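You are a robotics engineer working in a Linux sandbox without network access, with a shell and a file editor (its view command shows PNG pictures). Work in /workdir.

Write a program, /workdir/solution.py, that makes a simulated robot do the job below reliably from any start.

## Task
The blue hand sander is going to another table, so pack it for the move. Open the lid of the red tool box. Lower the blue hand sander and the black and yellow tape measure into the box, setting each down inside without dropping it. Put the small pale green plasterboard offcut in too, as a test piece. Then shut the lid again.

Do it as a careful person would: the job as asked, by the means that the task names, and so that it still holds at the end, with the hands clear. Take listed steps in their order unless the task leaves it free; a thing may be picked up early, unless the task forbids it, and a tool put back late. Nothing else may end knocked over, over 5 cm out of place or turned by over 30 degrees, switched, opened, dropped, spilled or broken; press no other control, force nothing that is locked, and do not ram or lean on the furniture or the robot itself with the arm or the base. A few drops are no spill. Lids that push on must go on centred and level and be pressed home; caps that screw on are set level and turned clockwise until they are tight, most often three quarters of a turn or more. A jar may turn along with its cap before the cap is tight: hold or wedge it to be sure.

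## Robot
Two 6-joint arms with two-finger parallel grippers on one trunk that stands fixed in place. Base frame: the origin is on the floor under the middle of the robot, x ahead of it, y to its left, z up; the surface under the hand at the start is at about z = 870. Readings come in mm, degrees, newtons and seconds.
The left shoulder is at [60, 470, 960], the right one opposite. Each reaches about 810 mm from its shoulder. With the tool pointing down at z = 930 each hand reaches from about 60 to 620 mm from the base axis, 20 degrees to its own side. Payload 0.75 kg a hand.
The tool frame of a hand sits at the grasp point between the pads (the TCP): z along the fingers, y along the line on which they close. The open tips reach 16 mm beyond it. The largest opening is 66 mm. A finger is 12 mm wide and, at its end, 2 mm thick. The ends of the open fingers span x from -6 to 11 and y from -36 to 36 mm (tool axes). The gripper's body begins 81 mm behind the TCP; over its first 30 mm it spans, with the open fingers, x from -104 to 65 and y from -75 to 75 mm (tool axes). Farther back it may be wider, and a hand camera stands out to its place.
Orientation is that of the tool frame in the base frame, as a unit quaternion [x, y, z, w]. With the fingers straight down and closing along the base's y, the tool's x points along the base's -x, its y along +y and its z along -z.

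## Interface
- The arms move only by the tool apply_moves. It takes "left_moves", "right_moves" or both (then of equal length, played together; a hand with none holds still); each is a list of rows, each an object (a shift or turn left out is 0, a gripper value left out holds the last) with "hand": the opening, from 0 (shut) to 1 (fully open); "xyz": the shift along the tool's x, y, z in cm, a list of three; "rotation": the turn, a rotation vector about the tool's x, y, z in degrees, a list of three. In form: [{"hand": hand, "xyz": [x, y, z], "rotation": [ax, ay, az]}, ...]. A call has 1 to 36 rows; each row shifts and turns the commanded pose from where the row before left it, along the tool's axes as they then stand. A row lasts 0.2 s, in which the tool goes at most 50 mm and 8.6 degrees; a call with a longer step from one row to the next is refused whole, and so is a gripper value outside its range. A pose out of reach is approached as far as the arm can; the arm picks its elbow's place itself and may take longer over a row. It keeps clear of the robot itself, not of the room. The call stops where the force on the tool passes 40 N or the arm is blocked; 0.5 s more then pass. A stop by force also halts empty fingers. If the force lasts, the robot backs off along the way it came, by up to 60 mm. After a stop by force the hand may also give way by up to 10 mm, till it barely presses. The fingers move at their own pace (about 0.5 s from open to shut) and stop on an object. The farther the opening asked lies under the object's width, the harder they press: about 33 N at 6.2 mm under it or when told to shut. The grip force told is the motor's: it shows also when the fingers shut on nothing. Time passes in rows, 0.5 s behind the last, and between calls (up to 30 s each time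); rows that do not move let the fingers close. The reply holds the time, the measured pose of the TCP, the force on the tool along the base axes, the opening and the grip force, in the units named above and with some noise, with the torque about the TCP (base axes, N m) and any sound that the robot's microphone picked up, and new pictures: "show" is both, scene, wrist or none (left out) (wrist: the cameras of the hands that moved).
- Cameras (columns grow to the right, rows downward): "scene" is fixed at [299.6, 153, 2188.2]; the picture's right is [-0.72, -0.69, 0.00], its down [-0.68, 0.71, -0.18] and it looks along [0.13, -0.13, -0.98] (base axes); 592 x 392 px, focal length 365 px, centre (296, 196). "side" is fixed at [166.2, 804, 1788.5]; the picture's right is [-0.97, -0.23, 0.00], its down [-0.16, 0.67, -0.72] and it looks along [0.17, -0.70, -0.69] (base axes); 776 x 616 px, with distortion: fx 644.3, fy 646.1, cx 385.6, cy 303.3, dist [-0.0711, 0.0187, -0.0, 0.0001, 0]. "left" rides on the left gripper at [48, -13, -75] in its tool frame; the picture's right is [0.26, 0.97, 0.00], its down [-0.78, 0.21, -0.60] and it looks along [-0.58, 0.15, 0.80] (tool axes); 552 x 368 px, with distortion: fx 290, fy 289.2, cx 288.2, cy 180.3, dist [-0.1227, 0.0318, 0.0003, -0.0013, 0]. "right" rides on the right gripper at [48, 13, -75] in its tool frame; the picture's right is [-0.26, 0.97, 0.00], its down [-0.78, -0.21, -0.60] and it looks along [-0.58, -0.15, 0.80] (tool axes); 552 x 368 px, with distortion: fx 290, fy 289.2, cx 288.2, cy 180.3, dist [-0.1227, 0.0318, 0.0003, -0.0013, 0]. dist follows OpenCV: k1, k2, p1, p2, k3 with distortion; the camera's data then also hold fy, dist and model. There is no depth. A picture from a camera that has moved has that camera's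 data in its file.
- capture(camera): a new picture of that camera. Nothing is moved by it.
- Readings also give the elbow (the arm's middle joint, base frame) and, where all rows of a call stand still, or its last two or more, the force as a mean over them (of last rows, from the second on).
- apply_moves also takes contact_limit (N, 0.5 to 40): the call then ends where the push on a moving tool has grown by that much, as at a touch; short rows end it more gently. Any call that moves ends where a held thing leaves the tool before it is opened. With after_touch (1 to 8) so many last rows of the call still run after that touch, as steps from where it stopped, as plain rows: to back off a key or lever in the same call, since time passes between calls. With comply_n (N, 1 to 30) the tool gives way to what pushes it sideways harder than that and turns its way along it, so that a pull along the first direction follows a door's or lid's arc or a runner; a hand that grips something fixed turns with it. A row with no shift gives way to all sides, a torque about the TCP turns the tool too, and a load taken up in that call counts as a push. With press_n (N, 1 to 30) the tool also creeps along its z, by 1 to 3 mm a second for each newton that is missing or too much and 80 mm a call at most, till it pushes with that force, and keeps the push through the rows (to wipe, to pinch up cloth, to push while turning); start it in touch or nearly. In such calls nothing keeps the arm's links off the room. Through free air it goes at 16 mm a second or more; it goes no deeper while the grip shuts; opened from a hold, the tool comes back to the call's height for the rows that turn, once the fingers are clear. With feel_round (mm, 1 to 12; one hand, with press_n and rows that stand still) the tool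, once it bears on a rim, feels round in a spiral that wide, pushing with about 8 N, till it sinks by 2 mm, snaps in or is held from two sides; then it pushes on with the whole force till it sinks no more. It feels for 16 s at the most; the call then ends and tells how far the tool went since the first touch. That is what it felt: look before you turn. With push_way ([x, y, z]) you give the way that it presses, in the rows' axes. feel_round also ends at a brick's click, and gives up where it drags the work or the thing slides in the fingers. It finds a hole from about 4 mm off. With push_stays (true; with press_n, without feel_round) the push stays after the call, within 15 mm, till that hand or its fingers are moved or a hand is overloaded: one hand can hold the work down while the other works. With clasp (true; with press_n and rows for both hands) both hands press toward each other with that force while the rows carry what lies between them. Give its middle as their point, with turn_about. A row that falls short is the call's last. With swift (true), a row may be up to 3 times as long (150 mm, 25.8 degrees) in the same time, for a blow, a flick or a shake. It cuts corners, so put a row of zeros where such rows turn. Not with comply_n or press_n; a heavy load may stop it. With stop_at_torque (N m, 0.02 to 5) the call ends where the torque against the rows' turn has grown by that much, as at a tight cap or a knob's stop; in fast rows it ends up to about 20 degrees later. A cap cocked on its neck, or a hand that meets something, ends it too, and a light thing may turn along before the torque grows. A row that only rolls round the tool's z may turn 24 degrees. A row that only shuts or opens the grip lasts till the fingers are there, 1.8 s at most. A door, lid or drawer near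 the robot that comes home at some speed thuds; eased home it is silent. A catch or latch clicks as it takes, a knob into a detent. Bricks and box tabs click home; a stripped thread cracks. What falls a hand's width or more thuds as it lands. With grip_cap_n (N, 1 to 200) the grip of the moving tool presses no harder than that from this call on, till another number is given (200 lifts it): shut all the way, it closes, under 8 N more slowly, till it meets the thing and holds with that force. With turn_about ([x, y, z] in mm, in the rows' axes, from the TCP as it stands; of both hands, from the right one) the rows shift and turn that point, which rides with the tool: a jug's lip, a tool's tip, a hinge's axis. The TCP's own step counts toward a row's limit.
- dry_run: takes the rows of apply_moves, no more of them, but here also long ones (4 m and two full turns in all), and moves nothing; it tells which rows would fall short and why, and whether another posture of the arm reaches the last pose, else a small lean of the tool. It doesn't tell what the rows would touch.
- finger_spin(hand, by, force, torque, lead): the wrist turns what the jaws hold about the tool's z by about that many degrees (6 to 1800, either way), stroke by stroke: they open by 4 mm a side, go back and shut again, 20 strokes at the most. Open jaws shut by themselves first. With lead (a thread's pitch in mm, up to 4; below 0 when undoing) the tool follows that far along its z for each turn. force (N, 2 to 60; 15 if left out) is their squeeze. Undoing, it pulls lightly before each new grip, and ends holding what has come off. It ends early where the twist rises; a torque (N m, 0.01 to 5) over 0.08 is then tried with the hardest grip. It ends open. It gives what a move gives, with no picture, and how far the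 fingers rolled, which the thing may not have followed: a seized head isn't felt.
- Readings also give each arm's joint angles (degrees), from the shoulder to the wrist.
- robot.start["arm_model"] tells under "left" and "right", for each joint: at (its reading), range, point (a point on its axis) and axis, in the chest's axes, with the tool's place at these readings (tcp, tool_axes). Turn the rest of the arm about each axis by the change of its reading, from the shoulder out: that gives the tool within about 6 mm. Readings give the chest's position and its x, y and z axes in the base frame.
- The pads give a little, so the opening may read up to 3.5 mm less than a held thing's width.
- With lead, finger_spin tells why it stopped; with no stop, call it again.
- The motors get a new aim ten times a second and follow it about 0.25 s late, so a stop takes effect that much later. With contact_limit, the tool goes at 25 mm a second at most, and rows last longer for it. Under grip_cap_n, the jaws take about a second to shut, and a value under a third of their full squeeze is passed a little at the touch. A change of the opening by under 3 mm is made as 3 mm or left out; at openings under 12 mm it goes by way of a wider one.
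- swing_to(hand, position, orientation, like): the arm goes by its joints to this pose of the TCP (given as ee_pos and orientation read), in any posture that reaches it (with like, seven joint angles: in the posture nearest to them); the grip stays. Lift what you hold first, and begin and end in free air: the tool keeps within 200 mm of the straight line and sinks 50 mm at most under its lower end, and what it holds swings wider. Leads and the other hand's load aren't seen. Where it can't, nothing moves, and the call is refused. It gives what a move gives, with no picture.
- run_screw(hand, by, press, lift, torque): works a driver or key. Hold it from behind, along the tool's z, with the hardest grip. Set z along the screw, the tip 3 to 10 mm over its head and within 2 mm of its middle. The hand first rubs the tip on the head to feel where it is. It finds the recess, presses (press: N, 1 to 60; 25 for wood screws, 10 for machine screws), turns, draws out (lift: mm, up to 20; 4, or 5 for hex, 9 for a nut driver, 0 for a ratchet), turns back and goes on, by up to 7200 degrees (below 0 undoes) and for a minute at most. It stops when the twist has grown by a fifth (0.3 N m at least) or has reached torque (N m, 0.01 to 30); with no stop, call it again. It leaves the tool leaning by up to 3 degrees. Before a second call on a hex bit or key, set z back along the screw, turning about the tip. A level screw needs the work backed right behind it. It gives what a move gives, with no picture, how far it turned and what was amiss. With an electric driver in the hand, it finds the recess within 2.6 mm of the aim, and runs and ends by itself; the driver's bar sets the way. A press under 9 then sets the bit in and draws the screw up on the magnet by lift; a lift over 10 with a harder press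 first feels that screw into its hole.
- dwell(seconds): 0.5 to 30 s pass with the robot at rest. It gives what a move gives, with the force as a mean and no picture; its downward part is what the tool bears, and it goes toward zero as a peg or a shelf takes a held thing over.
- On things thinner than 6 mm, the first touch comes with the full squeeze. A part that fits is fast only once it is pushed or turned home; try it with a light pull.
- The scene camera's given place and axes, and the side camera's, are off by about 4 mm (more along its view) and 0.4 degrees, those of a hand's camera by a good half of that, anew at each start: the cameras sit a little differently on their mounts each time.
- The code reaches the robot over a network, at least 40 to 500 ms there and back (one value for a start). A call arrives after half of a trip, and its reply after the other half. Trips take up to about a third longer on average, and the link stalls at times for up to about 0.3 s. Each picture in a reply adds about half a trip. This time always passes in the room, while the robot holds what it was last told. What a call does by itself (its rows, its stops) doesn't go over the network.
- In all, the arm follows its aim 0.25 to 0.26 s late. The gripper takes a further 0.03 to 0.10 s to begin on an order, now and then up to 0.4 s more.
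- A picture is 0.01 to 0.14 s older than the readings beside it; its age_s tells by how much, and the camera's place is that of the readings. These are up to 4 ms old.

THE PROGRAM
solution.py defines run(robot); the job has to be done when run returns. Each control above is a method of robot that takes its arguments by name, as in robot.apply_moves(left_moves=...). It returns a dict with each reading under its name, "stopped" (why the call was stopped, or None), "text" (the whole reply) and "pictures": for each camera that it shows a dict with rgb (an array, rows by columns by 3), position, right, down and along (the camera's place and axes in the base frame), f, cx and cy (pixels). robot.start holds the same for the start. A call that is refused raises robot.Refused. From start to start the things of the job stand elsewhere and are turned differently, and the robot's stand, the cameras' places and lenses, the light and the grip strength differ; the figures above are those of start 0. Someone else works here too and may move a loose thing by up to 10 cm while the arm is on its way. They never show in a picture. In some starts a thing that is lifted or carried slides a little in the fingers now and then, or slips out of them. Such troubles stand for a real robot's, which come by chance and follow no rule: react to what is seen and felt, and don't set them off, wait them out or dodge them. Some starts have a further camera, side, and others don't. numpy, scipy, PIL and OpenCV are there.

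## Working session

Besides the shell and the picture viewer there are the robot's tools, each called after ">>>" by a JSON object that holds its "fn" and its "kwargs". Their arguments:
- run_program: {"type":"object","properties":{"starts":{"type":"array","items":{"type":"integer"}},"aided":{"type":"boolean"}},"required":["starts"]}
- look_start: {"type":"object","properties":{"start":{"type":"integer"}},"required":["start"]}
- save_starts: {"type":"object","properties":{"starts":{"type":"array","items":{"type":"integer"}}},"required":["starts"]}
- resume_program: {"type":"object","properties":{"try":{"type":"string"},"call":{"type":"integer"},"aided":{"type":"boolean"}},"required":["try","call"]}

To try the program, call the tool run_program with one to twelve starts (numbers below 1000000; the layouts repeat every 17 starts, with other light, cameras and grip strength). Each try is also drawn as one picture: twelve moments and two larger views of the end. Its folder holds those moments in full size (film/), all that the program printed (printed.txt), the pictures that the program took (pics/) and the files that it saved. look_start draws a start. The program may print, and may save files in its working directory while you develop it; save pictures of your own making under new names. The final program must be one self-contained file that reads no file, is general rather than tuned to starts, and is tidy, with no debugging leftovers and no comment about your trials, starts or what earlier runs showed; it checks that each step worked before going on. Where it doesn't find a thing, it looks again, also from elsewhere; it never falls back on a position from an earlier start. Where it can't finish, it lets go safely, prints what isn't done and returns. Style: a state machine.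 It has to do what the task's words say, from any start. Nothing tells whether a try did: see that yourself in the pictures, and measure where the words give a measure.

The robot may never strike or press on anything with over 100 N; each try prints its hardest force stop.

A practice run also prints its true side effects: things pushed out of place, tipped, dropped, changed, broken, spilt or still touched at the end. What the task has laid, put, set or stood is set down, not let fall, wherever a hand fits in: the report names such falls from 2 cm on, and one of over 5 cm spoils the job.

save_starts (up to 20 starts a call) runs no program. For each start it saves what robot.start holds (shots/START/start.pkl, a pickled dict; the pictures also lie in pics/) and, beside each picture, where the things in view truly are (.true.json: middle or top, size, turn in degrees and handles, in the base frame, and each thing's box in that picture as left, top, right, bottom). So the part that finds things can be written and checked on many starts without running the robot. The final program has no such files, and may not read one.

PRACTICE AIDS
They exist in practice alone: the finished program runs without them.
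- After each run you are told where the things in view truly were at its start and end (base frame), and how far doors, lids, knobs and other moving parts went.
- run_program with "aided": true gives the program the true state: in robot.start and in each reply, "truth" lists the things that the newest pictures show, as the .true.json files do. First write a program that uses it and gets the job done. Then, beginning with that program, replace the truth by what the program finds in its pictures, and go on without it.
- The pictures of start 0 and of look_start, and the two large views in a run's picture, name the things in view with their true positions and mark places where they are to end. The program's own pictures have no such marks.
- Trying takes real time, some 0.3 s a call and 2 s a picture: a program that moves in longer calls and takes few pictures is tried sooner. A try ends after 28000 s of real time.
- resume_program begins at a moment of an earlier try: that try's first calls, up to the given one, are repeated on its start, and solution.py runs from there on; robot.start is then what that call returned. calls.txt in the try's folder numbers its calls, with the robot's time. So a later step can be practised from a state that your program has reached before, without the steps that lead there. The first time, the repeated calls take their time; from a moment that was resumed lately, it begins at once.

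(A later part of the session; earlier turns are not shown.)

```bash
cd /workdir && ls src dev && wc -l src/*.py && cat src/50_room.py
```

```text
dev:
ang.py
audit.py
b1.py
b2.py
b3.py
base.py
build.sh
c1.py
c2.py
c3.py
calib.py
common.py
drift.py
e1.py
e2.py
e3.py
e4.py
e5.py
ed.py
f1.py
f2.py
f3.py
f4.py
final_v1.py
fitlid.py
g1.py
g2.py
g3.py
h1.py
hg.py
inhand.py
lay.py
lay2.py
lib.py
m1.py
mc.py
moved.py
moved2.py
p1.py
p2.py
p3.py
p4.py
p5.py
p6.py
p7.py
p8.py
p9.py
q1.py
q2.py
q3.py
q4.py
s1.py
s2.py
s3.py
shape.py
show.py
sights.py
src_v1
src_v2
src_v3
t1.py
t2.py
t3.py
tr.py
trace.py
v1.py
v2.py
v3.py
x1.py
x2.py
x3.py
x4.py
x5.py
x6.py
x7.py
x8.py

src:
10_geometry.py
20_kinematics.py
30_vision.py
40_things.py
50_room.py
60_arm.py
70_job.py
  102 src/10_geometry.py
   58 src/20_kinematics.py
  183 src/30_vision.py
  166 src/40_things.py
  222 src/50_room.py
  159 src/60_arm.py
  664 src/70_job.py
 1554 total
# ---------------------------------------------------------------------------- planning

LOOK = shift([18, 0, -70])
SAFE_MARGIN, FAIR_MARGIN, TIGHT_MARGIN, GRAZING_MARGIN = 20.0, 13.0, 5.0, -10.0
ENTRY_HEIGHT, LIFT_HEIGHT, RELEASE_PLAY, DRAG_GAP = 160, 70, 18, 33
HAND_BLOCK = (-104, -75, -240), (65, 75, 16)
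FINGER_BALLS = np.array([(2, 1, 11, 5), (2, 3, -2, 7), (-5, 7, -22, 9), (11, 7, -22, 9),
                         (-13, 11, -45, 11), (20, 11, -45, 11), (-13, 11, -68, 11), (20, 11, -68, 11)], float)
BODY_BALLS = np.vstack([grid((-12, 12), range(-62, 63, 31), (-94,), (13,)), grid((51,), (-13, 13), (-80,), (16,)),
                        [(40, 0, -102, 14), (-80, 0, -122, 29), (-48, 0, -135, 26)],
                        grid((0,), (0,), (-125, -165, -205), (38,))])


class Room:
    """What an arm has to keep clear of, as blocks given by a pose and two opposite corners."""

    def __init__(self, box, blocks):
        lid = box.lid()
        walls = [(box.pose @ spin(Z, yaw + turn) @ shift(inside * X) @ spin(Y, lean), (0, -half, 0), (9, half, Box.RIM))
                 for yaw, inside, lean, half in ((0, 92, 3.7, 200), (90, 189, 2.3, 108)) for turn in (0, 180)]
        blocks = blocks + walls + [(lid, (-214, -199, 0), (0, 199, 57)), (lid, (-120, -80, 57), (-94, 80, 87)),
                                   (lid, (-222, -148, -25), (-208, 148, 20))]
        self.box = box
        self.blocks = [(inverse(pose), np.add(low, high) / 2, np.subtract(high, low) / 2) for pose, low, high in blocks]

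    def distance(self, points):
        nearest = np.full(points.shape[:-1], np.inf)
        for into_block, middle, half in self.blocks:
            outside = np.abs(placed(points, into_block) - middle) - half
            nearest = np.minimum(nearest, length(np.maximum(outside, 0)) + np.minimum(outside.max(axis=-1), 0))
        return nearest

    def clearance(self, shoulder, tools, gap, load=None, floor=None):
        """For each tool pose, the least distance of hand, forearm and load (points in the tool
        frame) from the blocks. The body is to clear the table, or everything the given floor."""
        fingers = np.vstack([(FINGER_BALLS + (0, gap / 2, 0, 0)) * (1, sign, 1, 1) for sign in (1, -1)])
        balls = np.vstack([BODY_BALLS, fingers])
        wrist = wrist_of(tools)[..., None, :]
        elbow = position(elbow_of(shoulder, joints_of(shoulder, tools)))[..., None, :]
        forearm = wrist + (elbow - wrist) * np.linspace(0.2, 1, 5)[:, None]
        points = [forearm, placed(balls[:, :3], tools)] + ([] if load is None else [placed(load, tools)])
        points = np.concatenate(points, axis=-2)
        radii = np.zeros(points.shape[-2])
        radii[:5 + len(balls)] = np.r_[[36] * 5, balls[:, 3]]
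        height = points[..., 2] - radii
        height = height[..., :5 + len(BODY_BALLS)] - TABLE if floor is None else height - floor
        return np.minimum((self.distance(points) - radii).min(axis=-1), height.min(axis=-1))

    def margin(self, shoulder, tools, gap, load=None):
        """The clearance, or something far below zero where a pose is out of reach."""
        return self.clearance(shoulder, tools, gap, load) - 1000 * (slack(shoulder, tools) < 0)


def raised(shoulder, tool, heights):
    """The tool at each of the heights above its pose, leaned where the reach calls for it."""
    return np.stack([leaned(shoulder, shift(height * Z) @ tool) for height in heights])


def way_in(shoulder, tool):
    return raised(shoulder, tool, range(ENTRY_HEIGHT, 0, -20))


def way_out(shoulder, tool):
    return raised(shoulder, tool @ shift(-35 * Z), range(0, ENTRY_HEIGHT - 30, 20))


def comfort(margin, least):
    """Rates a margin: each millimetre counts most while there are few, and none once it is ample."""
    return np.where(margin < least, -np.inf, -np.maximum(SAFE_MARGIN + 8 - margin, 0) ** 2 / 12)


def ease(shoulder, tools):
    """Rates postures: upright, well within reach, and with the wrist near its middle."""
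    ratings = np.full(len(tools), -np.inf)
    near = length(wrist_of(tools) - shoulder) <= EASY_REACH
    if near.any():
        tilt = np.degrees(np.arccos(np.clip(-tools[near, 2, 2], -1, 1)))
        room, roll = slack(shoulder, tools[near]), joints_of(shoulder, tools[near])[:, 5]
        ratings[near] = np.where(room < 0, -np.inf, 0.3 * np.minimum(room, 20) - tilt ** 2 / 250 - np.abs(roll) / 60)
    return ratings


def rate_grasps(shoulder, room, thing, least):
    tools = thing.pose @ thing.grasps
    way = np.stack([tools, tools @ shift(-35 * Z), tools @ LOOK, *raised(shoulder, tools, (35, 70, 130))])
    margin = room.margin(shoulder, way, thing.opening).min(axis=0)
    failures = sum(length(rotation(inverse(failed) @ tools)) < 15 for failed in thing.failed_grasps)
    return comfort(margin, least) + ease(shoulder, tools) - 2.5 * np.abs(thing.tipping(thing.grasps)) - 6 * failures


def spots_in_box(room, thing):
    """Poses on the box's floor with their ratings, which fall with the distance from its berth."""
    x, y, yaw = grid(range(-45, 46, 10), range(-145, 146, 10), range(0, 360, 15)).T
    spots = room.box.pose @ shift(np.column_stack([x, y, x * 0 + Box.FLOOR])) @ spin(Z, yaw)
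    free = room.distance(placed(thing.corners(), spots)).min(axis=-1)
    astray = 0 if thing.berth is None else np.hypot(x - thing.berth[0], y - thing.berth[1])
    return spots, comfort(free + 8, TIGHT_MARGIN) - 0.8 * astray


def spots_on_table(room, thing, side, view):
    """Poses beside the box with their ratings. Best are those with space all round, where the
    view is even in brightness, as on a bare table."""
    places = grid(range(380, 501, 30), side * np.arange(220, 581, 30), (TABLE,))
    around = np.linspace(-1, 1, 13) * (thing.high[0] + 25)
    patches = places[:, None] + grid(around, around, (0,))
    doubts = [view.colour_at("black", patch).std() if view.share_shown(patch) == 1 else 0.15 for patch in patches]
    spots = (shift(places)[:, None] @ spin(Z, np.arange(0, 360, 30))).reshape(-1, 4, 4)
    free = room.distance(placed(thing.corners(), spots)).min(axis=-1)
    gone = length(position(spots) - position(thing.pose))
    return spots, np.where((free > 40) & (gone > 40), 0.2 * np.minimum(free, 130) - 60 * np.repeat(doubts, 12), -np.inf)


def best_choice(ratings, least, *margins):
    """The index of the best choice that keeps the least margin, or None. Margins are costly, so
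    each function of them is asked only about batches of choices that can still win."""
    best, best_rating = None, -np.inf
    for batch in np.array_split(np.argsort(-ratings), 1 + len(ratings) // 200):
        rating = ratings[batch]
        for margin in margins:
            batch, rating = batch[rating > best_rating], rating[rating > best_rating]
            if len(batch):
                rating = np.minimum(rating, ratings[batch] + comfort(margin(batch), least))
        if len(batch) and rating.max() > best_rating:
            best, best_rating = batch[np.argmax(rating)], rating.max()
    return best


def best_placing(shoulder, room, thing, grasps, grasp_ratings, spots, spot_ratings, least):
    """The best pair of a grasp and a spot to put the thing down on, or None."""
    def pairs(choices):
        return grasps[choices // len(spots)], spots[choices % len(spots)]

    def margin_at_rest(choices):
        grasp, spot = pairs(choices)
        return room.margin(shoulder, spot @ grasp, thing.width + RELEASE_PLAY)

    def margin_on_ways(choices):
        grasp, spot = pairs(choices)
        load = placed(thing.corners(), inverse(grasp))
        entering = room.margin(shoulder, way_in(shoulder, spot @ grasp), thing.width, load)
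        leaving = room.margin(shoulder, way_out(shoulder, spot @ grasp), thing.width + RELEASE_PLAY)
        return np.vstack([entering, leaving]).min(axis=0)

    ratings = np.add.outer(grasp_ratings, spot_ratings)
    for row, grasp in zip(ratings, grasps):
        row[np.isfinite(row)] += ease(shoulder, spots[np.isfinite(row)] @ grasp)
    best = best_choice(ratings.ravel(), least, margin_at_rest, margin_on_ways)
    return None if best is None else pairs(best)


def best_drag(shoulder, room, thing, least):
    """Where to hook the fingertips over the far edge of a flat thing (in its frame) and how to
    pull, or None. A hook beside the middle mostly turns the thing, but needs less reach."""
    middle = position(thing.pose)
    way, tilt, beside, far = grid(heading(shoulder - middle) + np.arange(-70, 71, 10), range(0, 53, 4),
                                  range(-40, 41, 20), range(50, 131, 20)).T
    along = shift(middle) @ spin(Z, way)
    ahead, aside = np.moveaxis((inverse(thing.pose) @ along)[:, :2, :2], 2, 0)
    to_sides = [(thing.high[:2] + np.sign(ahead) * aside * tip[:, None]) / (np.abs(ahead) + 1e-9)
                for tip in (beside - DRAG_GAP / 2, beside + DRAG_GAP / 2)]
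    behind = np.min(to_sides, axis=2).max(axis=0) + 8
    tools = along @ shift(3 * Z - behind[:, None] * X + beside[:, None] * Y) @ spin(Y, 180 + tilt) @ spin(Z, 180)
    tools, pulls = tools @ shift(-13 * Z), along[:, :3, 0] * far[:, None]
    still_far = np.maximum(length((middle + pulls - shoulder)[:, :2]) - 540, 0)
    ratings = ease(shoulder, tools) - 0.3 * still_far - 0.02 * np.abs(far - 80) - 1.2 * np.abs(beside)
    hooked = np.abs(beside) - DRAG_GAP / 2 < np.abs(aside) @ thing.high[:2] - 10

    def margin(choices):
        tool, slides = tools[choices], shift(np.linspace(0, 1, 5)[:, None, None] * pulls[choices])
        path = np.stack([*slides @ tool, *raised(shoulder, tool, (40,)), look_pose(middle, tool)])
        return np.minimum(room.margin(shoulder, path, DRAG_GAP).min(axis=0),
                          room.distance(placed(thing.corners(), slides[2:] @ thing.pose)).min(axis=(0, 2)))

    best = best_choice(np.where(hooked, ratings, -np.inf), least, margin)
    return None if best is None else (inverse(thing.pose) @ tools[best], pulls[best])


def look_pose(point, tool):
    """The tool, turned as it is, where its camera has a good view of a point."""
    return shift(point - position(tool)) @ tool @ shift(-15 * Z) @ LOOK


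def overview(shoulder, point, distance):
    """The steepest pose within easy reach from which the hand's camera faces a point."""
    seen_at = np.array([48, 0, -75]) + distance * unit([-0.47, 0, 0.88])
    tools = (shift(point) @ spin(Z, heading(point - shoulder)) @ spin(Y, 180 - np.arange(0, 60, 2))) @ shift(-seen_at)
    return tools[np.argmax(np.minimum(slack(shoulder, tools), 12))]


def free_way(shoulder, room, start, goal, gap, load):
    """Tool poses along the shortest way by the joints, over a few raised points, that keeps clear."""
    def detours(tool):
        here = position(tool)
        moves = grid((0, 70, 140, 210), (0, 80), np.maximum(TABLE + np.array([130, 210, 290, 370]) - here[2], 0))
        moves = moves @ np.array([unit((shoulder - here) * (1, 1, 0)), unit(shoulder * Y), Z])
        points = leaned(shoulder, shift(np.unique(moves, axis=0)) @ tool)
        return [[]] + [[point] for point in points[slack(shoulder, points) >= 0]]

    def effort(joints):
        return np.abs(np.diff(joints, axis=0) * (1.5, 1.5, 1, 0.7, 0.7, 0.6)).max(axis=1)

    def cost(way):
        height = 0 if load is None else position(way)[:, 2].max()
        return effort(joints_of(shoulder, way)).sum() + 3 * len(way) + 0.4 * height

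    ways = [np.array([start, *first, *second, goal]) for first in detours(start) for second in detours(goal)]
    best, least_lack = None, 8.0
    for way in sorted(ways, key=cost):
        joints = joints_of(shoulder, way)
        steps = [np.linspace(a, b, int(far / 4) + 2)[1:] for a, b, far in zip(joints, joints[1:], effort(joints))]
        tools = tool_of(shoulder, np.vstack([joints[:1], *steps]))
        clearance = room.clearance(shoulder, tools, gap, load, TABLE + 45)
        gone = np.r_[0, np.cumsum(length(np.diff(position(tools), axis=0)))]
        wanted = np.minimum(clearance[0] + 0.15 * gone, clearance[-1] + 0.15 * (gone[-1] - gone))
        lack = np.max(np.minimum(wanted - 3, SAFE_MARGIN + 10) - clearance)
        if lack < least_lack:
            best, least_lack = tools[1:], lack
        if lack <= 0:
            break
    return best
```

```bash
cd /workdir && cat src/70_job.py
```

```text
# ---------------------------------------------------------------------------- the job

HANDOVER_ANGLE, PINCH_ANGLE, NEARLY_OPEN = 21.0, 52.0, 101.0
HANDLE_GAP, LID_GAP, LID_PINCH, ENTRY_DROP = 56.0, 50.0, 7.0, 34.0
MOST_HITCHES, MOST_SETBACKS, MOST_DEAD_ENDS, MOST_STEPS = 1, 15, 2, 180


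def handle_grips(sign):
    """Ways to hold the carrying handle from one side, in the lid's frame."""
    return np.array([turned(aimed((-110, 38 * sign, 74), (0, -sign * math.sin(tilt), -math.cos(tilt)), sign * X),
                            spin(Y, -roll)) for tilt in np.radians((30, 40, 50)) for roll in (8, 16)])


def under_lid(box, sign, angle, drop=16.0):
    """A level hand astride the lid's side wall, with one finger this far under its front edge."""
    edge = position(box.lid(angle) @ shift([-211, 196 * sign, 0]))
    return shift(edge - position(box.pose)) @ box.pose @ aimed((25, 0, -drop), X, Y)


def astride_open_lid(box, sign):
    wall = position(box.lid(Box.OPEN) @ shift([-178, 196 * sign, 10]))
    return shift(wall - position(box.pose)) @ box.pose @ aimed((0, 0, 0), X, Y)


def lid_angle(box, hold, pose):
    """The lid's angle when the hand that has this hold on it, in the lid's frame, is at the pose."""
    (x0, _, z0), (x, _, z) = position(hold), position(inverse(box.lid(0)) @ pose)
    return math.degrees(math.atan2(z, -x) - math.atan2(z0, -x0))


def steps(start, end, step):
    return np.linspace(start, end, int(abs(end - start) / step) + 2)[1:]


class Job:
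    """The state machine. Each state does one step, checks it and returns the next state."""

    def __init__(self, robot):
        self.robot = robot
        self.arms = [Arm(robot, side) for side in SHOULDERS]
        self.things = things_to_pack()
        self.box, self.scene, self.clutter, self.dead_ends = None, None, [], 0
        self.lifter = self.helper = self.handle_grip = self.handle_hold = self.held_box = None
        self.lid_holders = set()
        self.arm = self.thing = self.grasp = self.spot = self.pull = self.least_margin = None
        self.into_box, self.holding, self.hitches = False, False, 0

    def run(self):
        state, setbacks = self.survey, 0
        for _ in range(MOST_STEPS):
            try:
                state = state()
            except (Setback, self.robot.Refused) as setback:
                print(f"{state.__name__}: {setback}")
                state, setbacks = self.recover, setbacks + 1
            if state is None:
                return
            if setbacks > MOST_SETBACKS:
                break
        self.give_up()

    # ------------------------------------------------------------------ looking

    def fixed_view(self, camera="scene"):
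        view = View(self.robot.capture(camera=camera)["pictures"][camera], np.eye(4), FIXED_CAMERA_DOUBT)
        for arm in self.arms:
            for link in arm.links():
                view.hide(link, 1)
        return view

    def views(self):
        """Ever more views: the fixed cameras, the hands over the places where missing things were
        last, and then the hands all over the table."""
        self.scene = self.fixed_view()
        yield self.scene
        if "side" in self.robot.start["pictures"]:
            yield self.fixed_view("side")
        for thing in self.things:
            if not thing.found and thing.pose is not None:
                arm = self.nearest_arm(thing)
                self.travel(arm, overview(arm.shoulder, position(thing.pose), 300))
                yield arm.view()
        for x, y in ((400, 420), (620, 400), (400, 600), (500, 180), (250, 280)):
            for arm in self.arms:
                if self.box or y > 300:
                    self.travel(arm, overview(arm.shoulder, np.array([x, y * arm.sign, TABLE]), 400))
                    yield arm.view()
            yield self.fixed_view()

    def find_box(self, view, angles=(0, Box.OPEN)):
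        """Brings the box, and the things packed in it, up to date; tells whether the view shows it."""
        fits = [self.box.resting_fit(view, 15, 6)] if self.box else []
        if self.box and self.box.angle in (0, Box.OPEN):
            fits.append(self.box.fit(view, 15, 0))
        if max(map(quality, fits), default=0) < 0.7:
            fits += Box.fits(view, angles)
        best = max((fit for fit in fits if fit.quality > 0.45), key=lambda fit: fit.matched, default=None)
        if best is None:
            return False
        pose = on_table(position(best.box.pose), heading(best.box.pose[:3, 0]))
        for thing in self.things:
            if thing.packed:
                thing.pose = pose @ inverse(self.box.pose) @ thing.pose
        self.box = Box(pose, best.box.angle)
        return True

    def confirm_box(self):
        """Makes sure that the box is still where it was while an arm came near."""
        before = self.box
        if not self.find_box(self.fixed_view(), (before.angle,)):
            raise Setback("the box is not to be seen")
        if length(placed(Box.BODY, self.box.pose) - placed(Box.BODY, before.pose)).max() > 20:
            raise Setback("the box has moved")

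    def find_thing(self, thing, view):
        """Whether the view shows the thing; one that is packed need not show."""
        fit = thing.search(view)
        pose = fit and on_table(position(fit.pose), heading(fit.pose[:3, 0]))
        if fit and not self.box.covers(position(pose)):
            thing.pose, thing.packed, thing.falls = pose, False, 0
            return True
        inside = [seed for seed in thing.seeds(view) if self.box.angle > 60 and self.box.covers(position(seed))]
        if inside and not thing.packed:
            thing.pose = shift(Box.FLOOR * Z) @ (pose if fit else inside[0])
            thing.packed, thing.falls = True, thing.falls + 1
        return thing.packed

    def find_clutter(self, view):
        """Notes where other bright red things stand tall on the table."""
        self.clutter = []
        for points, area in view.blobs("red", 0.5, TABLE):
            foot = points[view.colour_at("red", points + 50 * Z) > 0.5]
            if area > 1000 and len(foot) > 10 and length(foot - position(self.box.pose)).min() > 300:
                middle, (long, wide), yaw = cv2.minAreaRect(foot[:, :2].astype(np.float32))
                self.clutter.append((on_table(middle, yaw), (-long / 2, -wide / 2, 0), (long / 2, wide / 2, 175)))

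    def view_of_lid(self, arm):
        self.travel(arm, overview(arm.shoulder, position(self.box.lid() @ shift([-107, 95 * arm.sign, 57])), 285))
        return arm.view()

    def box_as_seen(self, arm):
        """The box, shifted so that the lid's handle is where this hand sees it."""
        view = self.view_of_lid(arm)
        fit = max((Box(self.box.pose, self.box.angle + more).fit(view, 20, 3) for more in (-4, 0, 4)),
                  key=lambda fit: fit.matched)
        seen, expected = (position(box.lid(fit.box.angle) @ self.handle_grip) for box in (fit.box, self.box))
        if fit.quality < 0.35 or length(seen - expected) > 30:
            raise Setback("the lid is not where it was expected")
        return Box(shift(seen - expected) @ self.box.pose, fit.box.angle)

    def sight(self, arm, thing):
        """Corrects the thing's pose by the hand's camera; tells how far it was off."""
        view, before = arm.view(), thing.pose
        fit = max((thing.fit(view, before, distance) for distance in (8, 20)), key=quality)
        other = thing.search(view)
        if other and other.quality > fit.quality + 0.1 and length(position(other.pose) - position(before)) < 140:
            fit = other
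        fit = thing.right_way_round(view, fit)
        if fit.quality < thing.least_quality:
            raise Setback(f"the {thing.name} is not where it was expected")
        middle = shift(thing.high[2] * 0.7 * Z)
        thing.pose = shift(position(fit.pose @ middle)) @ spin(Z, heading(fit.pose[:3, 0])) @ inverse(middle)
        return max(length(position(thing.pose) - position(before)), length(rotation(inverse(thing.pose) @ before)))

    def load_has_slid(self):
        """Looks at the thing in the hand, and corrects the grasp if it lies well off it."""
        view, expected = self.arm.view(LOAD_DOUBT), self.arm.pose() @ inverse(self.grasp)
        fit = max((self.thing.fit(view, expected, distance) for distance in (6, 15)), key=quality)
        slide = position(inverse(expected) @ fit.pose) * (1, 0, 1)
        if fit.quality < 0.6 or length(slide) < 8:
            return False
        self.grasp = shift(-slide) @ self.grasp
        return True

    # ------------------------------------------------------------------ planning

    def room(self, arm, without=None, angle=None):
        blocks = self.clutter + [(other.pose(), *HAND_BLOCK) for other in self.arms if other is not arm]
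        for thing in self.things:
            if thing is not without and thing.pose is not None:
                blocks += [(thing.pose, low, high) for low, high in thing.blocks]
        return Room(Box(self.box.pose, self.box.angle if angle is None else angle), blocks)

    def travel(self, arm, goal):
        """Takes the hand, with what it holds, to a pose by a free way."""
        loaded = self.holding and arm is self.arm
        load = placed(self.thing.corners(), inverse(self.grasp)) if loaded else None
        way = [goal]
        if self.box:
            way = free_way(arm.shoulder, self.room(arm, self.thing if loaded else None), arm.goal, goal, arm.gap, load)
        if way is None:
            raise Setback(f"the {arm.side} arm has no free way")
        arm.more_trailing = np.zeros((2, 6))
        arm.move(*way, step=20 if loaded else 30)

    def park(self):
        for arm in self.arms:
            if arm.wrist_flipped:
                arm.swing_to(arm.home_posture)
            if length(position(arm.goal) - position(arm.home)) > 30:
                self.travel(arm, arm.home)

    def nearest_arm(self, thing):
        return min(self.arms, key=lambda arm: length(arm.shoulder - position(thing.pose)))

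    def plan_placing(self, thing, into_box, least, grasp=None):
        """A grasp (if none is given) and a spot in the box or beside it, or None."""
        arm = self.nearest_arm(thing) if grasp is None else self.arm
        room, open_room = self.room(arm, thing), self.room(arm, thing, Box.OPEN)
        if into_box:
            room, spots = open_room, spots_in_box(open_room, thing)
        else:
            spots = spots_on_table(open_room, thing, arm.sign, self.scene)
        grasps = (thing.grasps, rate_grasps(arm.shoulder, room, thing, least)) if grasp is None else (grasp[None], [0])
        return best_placing(arm.shoulder, room, thing, *grasps, *spots, least)

    def first_awkward(self, things, least):
        """Rehearses the packing; gives the first thing that can't go straight into the box."""
        poses = [thing.pose for thing in things]
        awkward = None
        for thing in things:
            plan = self.plan_placing(thing, True, least)
            if plan is None:
                awkward = thing
                break
            thing.pose = plan[1]
        for thing, pose in zip(things, poses):
            thing.pose = pose
        return awkward

    def choose_move(self, thing, into_box, least):
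        """Plans to pack a thing, or else to set it aside or draw it nearer; tells whether it can."""
        arm = self.nearest_arm(thing)
        self.arm, self.thing, self.into_box, self.least_margin, self.pull = arm, thing, into_box, least, None
        self.grasp, self.spot = self.plan_placing(thing, into_box, least) or (None, None)
        if self.grasp is None and thing.flat and not into_box:
            self.grasp, self.pull = best_drag(arm.shoulder, self.room(arm, thing), thing, least) or (None, None)
        return self.grasp is not None

    def choose_shift(self, awkward, least):
        """Plans to shift an awkward thing, or another that hinders this; tells whether it can."""
        if self.choose_move(awkward, False, least):
            return True
        for other in self.things:
            if other is not awkward and not other.packed and other.shifts < 2:
                pose, other.pose = other.pose, None
                hinders = self.choose_move(awkward, False, least)
                other.pose = pose
                if hinders and self.choose_move(other, False, least):
                    return True
        return False

    def choose_retaking(self):
        """Plans to take up a thing that fell into the box, to set it down properly; tells whether it can."""
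        for thing in self.things:
            if 0 < thing.falls <= 2 and self.choose_move(thing, True, TIGHT_MARGIN):
                thing.packed = False
                return True
        return False

    def choose_lid_hands(self):
        def room_to_move(choice):
            arm, grip = choice
            tools = self.box.lid(np.array([0, HANDOVER_ANGLE + 3])) @ grip
            bend = joints_of(arm.shoulder, tools)[:, 2].min()
            return min(slack(arm.shoulder, tools).min(), 20) + min(bend, 55) + 5 * (arm.side == "right")

        choices = [(arm, grip) for arm in self.arms for grip in handle_grips(arm.sign)]
        self.lifter, self.handle_grip = max(choices, key=room_to_move)
        self.helper = next(arm for arm in self.arms if arm is not self.lifter)

    # ------------------------------------------------------------------ states: finding out

    def survey(self):
        """Finds the box and the things."""
        self.park()
        box_found = False
        for thing in self.things:
            thing.found = False
        for view in self.views():
            if not box_found and self.find_box(view):
                box_found = True
                self.find_clutter(view)
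            for thing in self.things:
                thing.found = thing.found or box_found and self.find_thing(thing, view)
            if all(thing.found for thing in self.things):
                self.park()
                return self.decide if all(arm.calibrated for arm in self.arms) else self.calibrate
        missing = ", ".join(thing.name for thing in self.things if not thing.found)
        raise Setback(f"not found: {missing if box_found else 'the box'}")

    def calibrate(self):
        """Each hand looks at the lid, to learn where it truly is."""
        for arm in self.arms:
            view, pose = self.view_of_lid(arm), arm.pose()
            seeds = [pose @ spin(Z, twist) @ inverse(pose) @ self.box.pose for twist in (-8, 0, 8)]
            fit = max((Box(seed, self.box.angle).fit(view, 30, 0) for seed in seeds), key=lambda fit: fit.matched)
            true_pose = self.box.pose @ inverse(fit.box.pose) @ pose
            if fit.quality < 0.55 or length(position(true_pose) - position(pose)) > 35:
                raise Setback(f"the {arm.side} hand does not see the lid where it should be")
            arm.calibrate(true_pose)
            self.park()
< truncated lines 303-315 >
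...  for wanted, most_shifts in ((FAIR_MARGIN, 2), (least, 6)):
            if lid_open and self.choose_move(waiting[0], True, wanted):
                return self.approach
            awkward = waiting[0] if lid_open else self.first_awkward(waiting, wanted)
            if awkward is None:
                return self.raise_lid
            if awkward.shifts < most_shifts and self.choose_shift(awkward, least):
                return self.approach
        self.dead_ends += 1
        if self.dead_ends > MOST_DEAD_ENDS:
            return self.give_up
        return self.take_open_lid if lid_open else self.raise_lid

    # ------------------------------------------------------------------ states: the lid

    def take_handle(self):
        """Grips the lid's handle as deeply as it can, with the fingertips resting on the lid."""
        arm = self.lifter
        self.held_box = self.box_as_seen(arm)
        grip = self.held_box.lid() @ self.handle_grip
        self.travel(arm, grip @ shift(-80 * Z))
        arm.grip(HANDLE_GAP)
        arm.move(grip @ shift(-50 * Z))
        arm.move(grip @ shift(-25 * Z), step=10)
        arm.settle(4)
        arm.push(grip, step=10)
        arm.push(shift(-max(arm.above(grip) + 10, 0) * Z) @ grip, step=4)
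        arm.relax()
        arm.grip(0)
        if not 16 < arm.gap < 32:
            raise Setback("the hand missed the lid's handle")
        self.lid_holders.add(arm)
        arm.goal = arm.pose()
        self.handle_hold = inverse(self.held_box.lid()) @ arm.goal

    def swing_handle(self, angle, move):
        """Swings the hand on the handle about the hinge; tells how far the lid truly went."""
        arm, box, hold = self.lifter, self.held_box, self.handle_hold
        before = box.angle
        try:
            move(*box.lid(steps(lid_angle(box, hold, arm.goal), angle, 2)) @ hold, step=8)
        except Setback as setback:
            print(f"{setback}; at long reach the joints' friction alone can cause that")
        self.box.angle = box.angle = lid_angle(box, hold, arm.pose())
        if arm.gap < 14:
            raise Setback("the handle slipped out of the hand")
        return box.angle - before

    def turn_by_handle(self, angle):
        """Swings the lid in short stages, each of which makes up for the sag of the one before."""
        box, rising = self.held_box, angle > 10
        for _ in range(9):
            rest = angle - box.angle
            if rest < 1.5 if rising else rest > -1.5 or "click" in self.lifter.report:
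                return
            self.swing_handle(box.angle + np.clip(rest, -5, 5), self.lifter.move)

    def turn_on_finger(self, angle):
        arm = self.helper
        arm.move(*(under_lid(self.box, arm.sign, step) for step in steps(self.box.angle, angle, 3)), step=11)
        arm.settle(4)
        self.box.angle = angle

    def leave_handle(self):
        self.lifter.grip(HANDLE_GAP)
        self.lid_holders.discard(self.lifter)
        self.lifter.move(self.lifter.goal @ shift(-80 * Z))
        self.travel(self.lifter, self.lifter.home)
        self.lifter.grip(OPEN_GAP)

    def leave_lid(self):
        self.lid_holders.discard(self.helper)
        self.helper.move(self.helper.goal @ shift(-85 * Z), step=12)
        self.helper.grip(OPEN_GAP)

    def turn_by_side_wall(self, angle):
        """Pinches the lid's side wall and swings the lid to an angle, keeping the hand level."""
        arm, box = self.helper, self.box
        arm.grip(0, LID_PINCH)
        if not 1.5 < arm.gap < 12:
            raise Setback("the hand missed the lid's side wall")
        self.lid_holders.add(arm)
        arm.goal = level = arm.pose()
        hold = inverse(box.lid()) @ level
        for stage in np.array_split(steps(box.angle, angle, 3), 4):
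            arm.move(*shift(position(box.lid(stage) @ hold) - position(level)) @ level, step=11)
            box.angle = lid_angle(box, hold, arm.pose())
        if arm.gap < 1.5:
            raise Setback("the lid slipped out of the hand")
        arm.grip(LID_GAP)

    def raise_lid(self):
        """One hand raises the lid a little by its handle; the other waits in front of it."""
        self.helper.grip(LID_GAP)
        self.travel(self.helper, under_lid(self.box, self.helper.sign, HANDOVER_ANGLE, ENTRY_DROP) @ shift(-85 * Z))
        self.take_handle()
        self.turn_by_handle(HANDOVER_ANGLE)
        if self.box.angle < HANDOVER_ANGLE - 4:
            raise Setback("the lid did not come up")
        return self.prop_lid

    def prop_lid(self):
        """The other hand puts a finger under the lid's corner and takes its weight."""
        angle = self.box.angle
        self.confirm_box()
        arm, box = self.helper, Box(self.box.pose, angle)
        inside = under_lid(box, arm.sign, box.angle, ENTRY_DROP)
        arm.move(inside @ shift(-60 * Z))
        arm.settle()
        self.lid_holders.add(arm)
        arm.move(inside, step=10)
        arm.push(under_lid(box, arm.sign, box.angle, 8), step=6)
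        self.leave_handle()
        if not self.find_box(self.fixed_view(), (0, HANDOVER_ANGLE)) or self.box.angle < 10:
            raise Setback("the lid does not rest on the finger")
        return self.swing_open

    def swing_open(self):
        """The finger lifts the lid till the hand can pinch its side wall and swing it back."""
        self.box.angle = HANDOVER_ANGLE
        self.turn_on_finger(PINCH_ANGLE)
        self.turn_by_side_wall(NEARLY_OPEN)
        if self.box.angle < 90:
            raise Setback("the lid did not swing open")
        self.box.angle = Box.OPEN
        self.leave_lid()
        return self.survey

    def take_open_lid(self):
        """One hand takes the open lid by its side wall and swings it forward."""
        arm = self.helper
        arm.grip(LID_GAP)
        self.travel(arm, astride_open_lid(self.box, arm.sign) @ shift(-100 * Z))
        self.confirm_box()
        pinch = astride_open_lid(self.box, arm.sign)
        arm.move(pinch @ shift(-50 * Z))
        arm.settle()
        arm.move(pinch, step=10)
        arm.settle(4)
        self.turn_by_side_wall(PINCH_ANGLE - 4)
        return self.lower_lid

    def lower_lid(self):
        """The lid comes most of the way down on the finger, and the other hand takes its handle."""
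        self.turn_on_finger(HANDOVER_ANGLE)
        self.take_handle()
        return self.ease_shut

    def ease_shut(self):
        """The finger leaves, and the hand on the handle eases the lid home."""
        arm, box = self.lifter, self.held_box
        if self.helper in self.lid_holders:
            self.helper.move(shift(-16 * Z) @ self.helper.pose(), step=8)
            self.leave_lid()
        self.turn_by_handle(5)
        for angle in np.arange(3.5, -11, -1.5):
            if "click" in arm.report or self.swing_handle(angle, arm.push) > -0.3 and box.angle < 2 and angle < 0:
                break
        shut = "click" in arm.report or box.angle < 3
        self.box.angle = 0
        self.leave_handle()
        if not shut:
            raise Setback("the lid did not go home")
        return self.survey

    # ------------------------------------------------------------------ states: the things

    def approach(self):
        """Brings the open hand over the thing, and looks till it is sure of the thing's place."""
        arm, thing = self.arm, self.thing
        for _ in range(4):
            tool = thing.pose @ self.grasp
            self.travel(arm, tool @ LOOK if self.pull is None else look_pose(position(thing.pose), tool))
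            off = self.sight(arm, thing)
            if off < 8:
                return self.pick if self.pull is None else self.drag
            if off > 15 and not self.choose_move(thing, self.into_box, self.least_margin):
                break
        raise Setback(f"the hand can't get at the {thing.name}")

    def shun_grasp(self, mishap):
        self.thing.failed_grasps.append(self.thing.pose @ self.grasp)
        raise Setback(f"the fingers {mishap} the {self.thing.name}")

    def pick(self):
        arm, thing = self.arm, self.thing
        arm.move(thing.pose @ self.grasp @ shift([8, 0, -42]))
        arm.settle()
        if self.sight(arm, thing) > 12:
            raise Setback(f"the {thing.name} has moved")
        tool = thing.pose @ self.grasp
        arm.grip(thing.opening)
        arm.move(tool @ shift(-35 * Z))
        arm.settle(2)
        if thing.flat:
            arm.move(shift(20 * Z) @ tool, step=8)
            arm.settle()
            arm.land(tool)
        else:
            arm.move(tool, step=8)
            if arm.blocked():
                self.shun_grasp("came down on")
            arm.settle(4)
        arm.grip(0)
        if abs(arm.gap - thing.width + 1.5) > 6:
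            self.shun_grasp("missed")
        self.holding, self.hitches = True, 0
        self.grasp = turned(self.grasp, spin(X, -thing.tipping(self.grasp)))
        arm.move(*raised(arm.shoulder, arm.goal, range(10, LIFT_HEIGHT + 1, 10)), step=10)
        return self.carry

    def check_hold(self):
        if self.arm.gap < self.thing.width - 10:
            raise Setback(f"the {self.thing.name} slipped out of the hand")

    def carry(self):
        """Takes the thing over its spot, or after repeated hitches back to where it was taken."""
        arm = self.arm
        self.check_hold()
        self.find_box(self.fixed_view())
        if self.hitches > MOST_HITCHES:
            self.spot, self.into_box = self.thing.pose, self.box.covers(position(self.thing.pose))
        else:
            plan = self.plan_placing(self.thing, self.into_box, TIGHT_MARGIN, self.grasp)
            self.spot = plan[1] if plan else self.spot
        way = way_in(arm.shoulder, self.spot @ self.grasp)
        self.travel(arm, way[0 if self.into_box else -3])
        self.check_hold()
        if self.into_box:
            if self.load_has_slid():
                return self.carry
            in_box = inverse(self.box.pose) @ self.spot
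            self.confirm_box()
            self.spot = self.box.pose @ in_box
        return self.set_down

    def shun_spot(self):
        self.clutter.append((self.spot, (-10, -10, 0), (10, 10, 30)))
        raise Setback(f"something is in the way of the {self.thing.name}")

    def set_down(self):
        arm, thing = self.arm, self.thing
        tool = self.spot @ self.grasp
        way = way_in(arm.shoulder, tool)
        for part in (way[:2], way[2:4], way[4:-1]) if self.into_box else (way[-2:-1],):
            arm.move(*part, step=10)
            if arm.blocked():
                self.shun_spot()
            arm.settle(5)
        if arm.land(tool) > 18 and self.hitches <= MOST_HITCHES:
            self.shun_spot()
        self.check_hold()
        arm.grip(thing.width + RELEASE_PLAY)
        self.holding, thing.pose, thing.packed = False, self.spot, self.into_box
        thing.shifts, thing.falls = thing.shifts + 1, 0
        arm.move(*way_out(arm.shoulder, tool)[:None if self.into_box else 3], step=12)
        arm.grip(OPEN_GAP)
        return self.survey

    def drag(self):
        """Draws a flat thing that lies too far off for a grasp nearer with the fingertips."""
        arm, tool = self.arm, self.thing.pose @ self.grasp
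        arm.grip(DRAG_GAP)
        arm.move(*raised(arm.shoulder, tool, (40,)))
        arm.settle()
        arm.land(tool)
        arm.push(shift(-7 * Z) @ arm.goal, shift(self.pull - 7 * Z) @ arm.goal, step=7)
        arm.move(*raised(arm.shoulder, shift(-0.1 * self.pull) @ arm.goal, (30, 60)))
        arm.grip(OPEN_GAP)
        self.thing.pose = shift(self.pull) @ self.thing.pose
        self.thing.shifts += 1
        return self.survey

    # ------------------------------------------------------------------ states: the end

    def back_off(self, arm):
        """Takes a hand that is low or near something straight back and up."""
        level = abs(arm.goal[2, 2]) < 0.5
        clear = TABLE + (Box.RIM + 90 if self.box.covers(position(arm.goal)) else 100)
        rise = 0 if level else max(clear - position(arm.goal)[2], 0)
        if rise or self.room(arm).clearance(arm.shoulder, arm.goal, arm.gap) < SAFE_MARGIN:
            back = 0 if self.holding and arm is self.arm else 85 if level else 35
            way = raised(arm.shoulder, arm.goal @ shift(-back * Z), np.linspace(0, rise, 6))
            arm.move(*way[slack(arm.shoulder, way) > -10], arm.goal if rise + back == 0 else way[-1], step=12)

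    def recover(self):
        """Goes on from wherever a setback has left the hands."""
        if self.box is None:
            return self.survey
        for arm in self.arms:
            arm.wait()
        if self.holding and abs(self.arm.gap - self.thing.width) < 10:
            self.hitches += 1
            self.back_off(self.arm)
            return self.carry
        self.holding = False
        if self.lifter in self.lid_holders and 14 < self.lifter.gap < 32:
            return self.ease_shut
        self.lid_holders.discard(self.lifter)
        for arm in self.arms:
            if arm not in self.lid_holders:
                arm.grip(max(arm.gap, HANDLE_GAP))
                self.back_off(arm)
                arm.grip(OPEN_GAP)
        if self.helper in self.lid_holders:
            self.travel(self.lifter, self.lifter.home)
            self.helper.grip(LID_GAP)
            self.find_box(self.fixed_view(), range(0, Box.OPEN + 1, 15))
            if 0 < self.box.angle < Box.TIPS_OPEN:
                return self.lower_lid
            self.leave_lid()
        return self.survey

    def finish(self):
        if self.box.angle > 0:
            raise Setback("the lid is not shut")
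        print("the sander, the tape measure and the offcut are in the box, and its lid is shut")
        for thing in self.things:
            if thing.falls:
                print(f"not done: the {thing.name} fell into the box and could not be set down")

    def put_load_down(self):
        if self.holding:
            self.hitches = MOST_HITCHES + 1
            self.carry()
            self.set_down()

    def let_lid_down(self):
        if self.lifter in self.lid_holders:
            self.ease_shut()
        elif self.helper in self.lid_holders:
            self.helper.grip(LID_GAP)
            self.turn_on_finger(7)
            self.leave_lid()

    def give_up(self):
        """Lets go of everything as gently as it can, and tells what is not done."""
        for step in (self.put_load_down, self.let_lid_down, self.park):
            try:
                step()
            except (Setback, self.robot.Refused) as setback:
                print(f"{step.__name__}: {setback}")
        undone = [f"the {thing.name} is not in the box" for thing in self.things if not thing.packed]
        if self.box is None or self.box.angle > 0:
            undone.append("the lid is not known to be shut")
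        print("not done: " + "; ".join(undone or ["the last check failed"]))


def run(robot):
    Job(robot).run()
```

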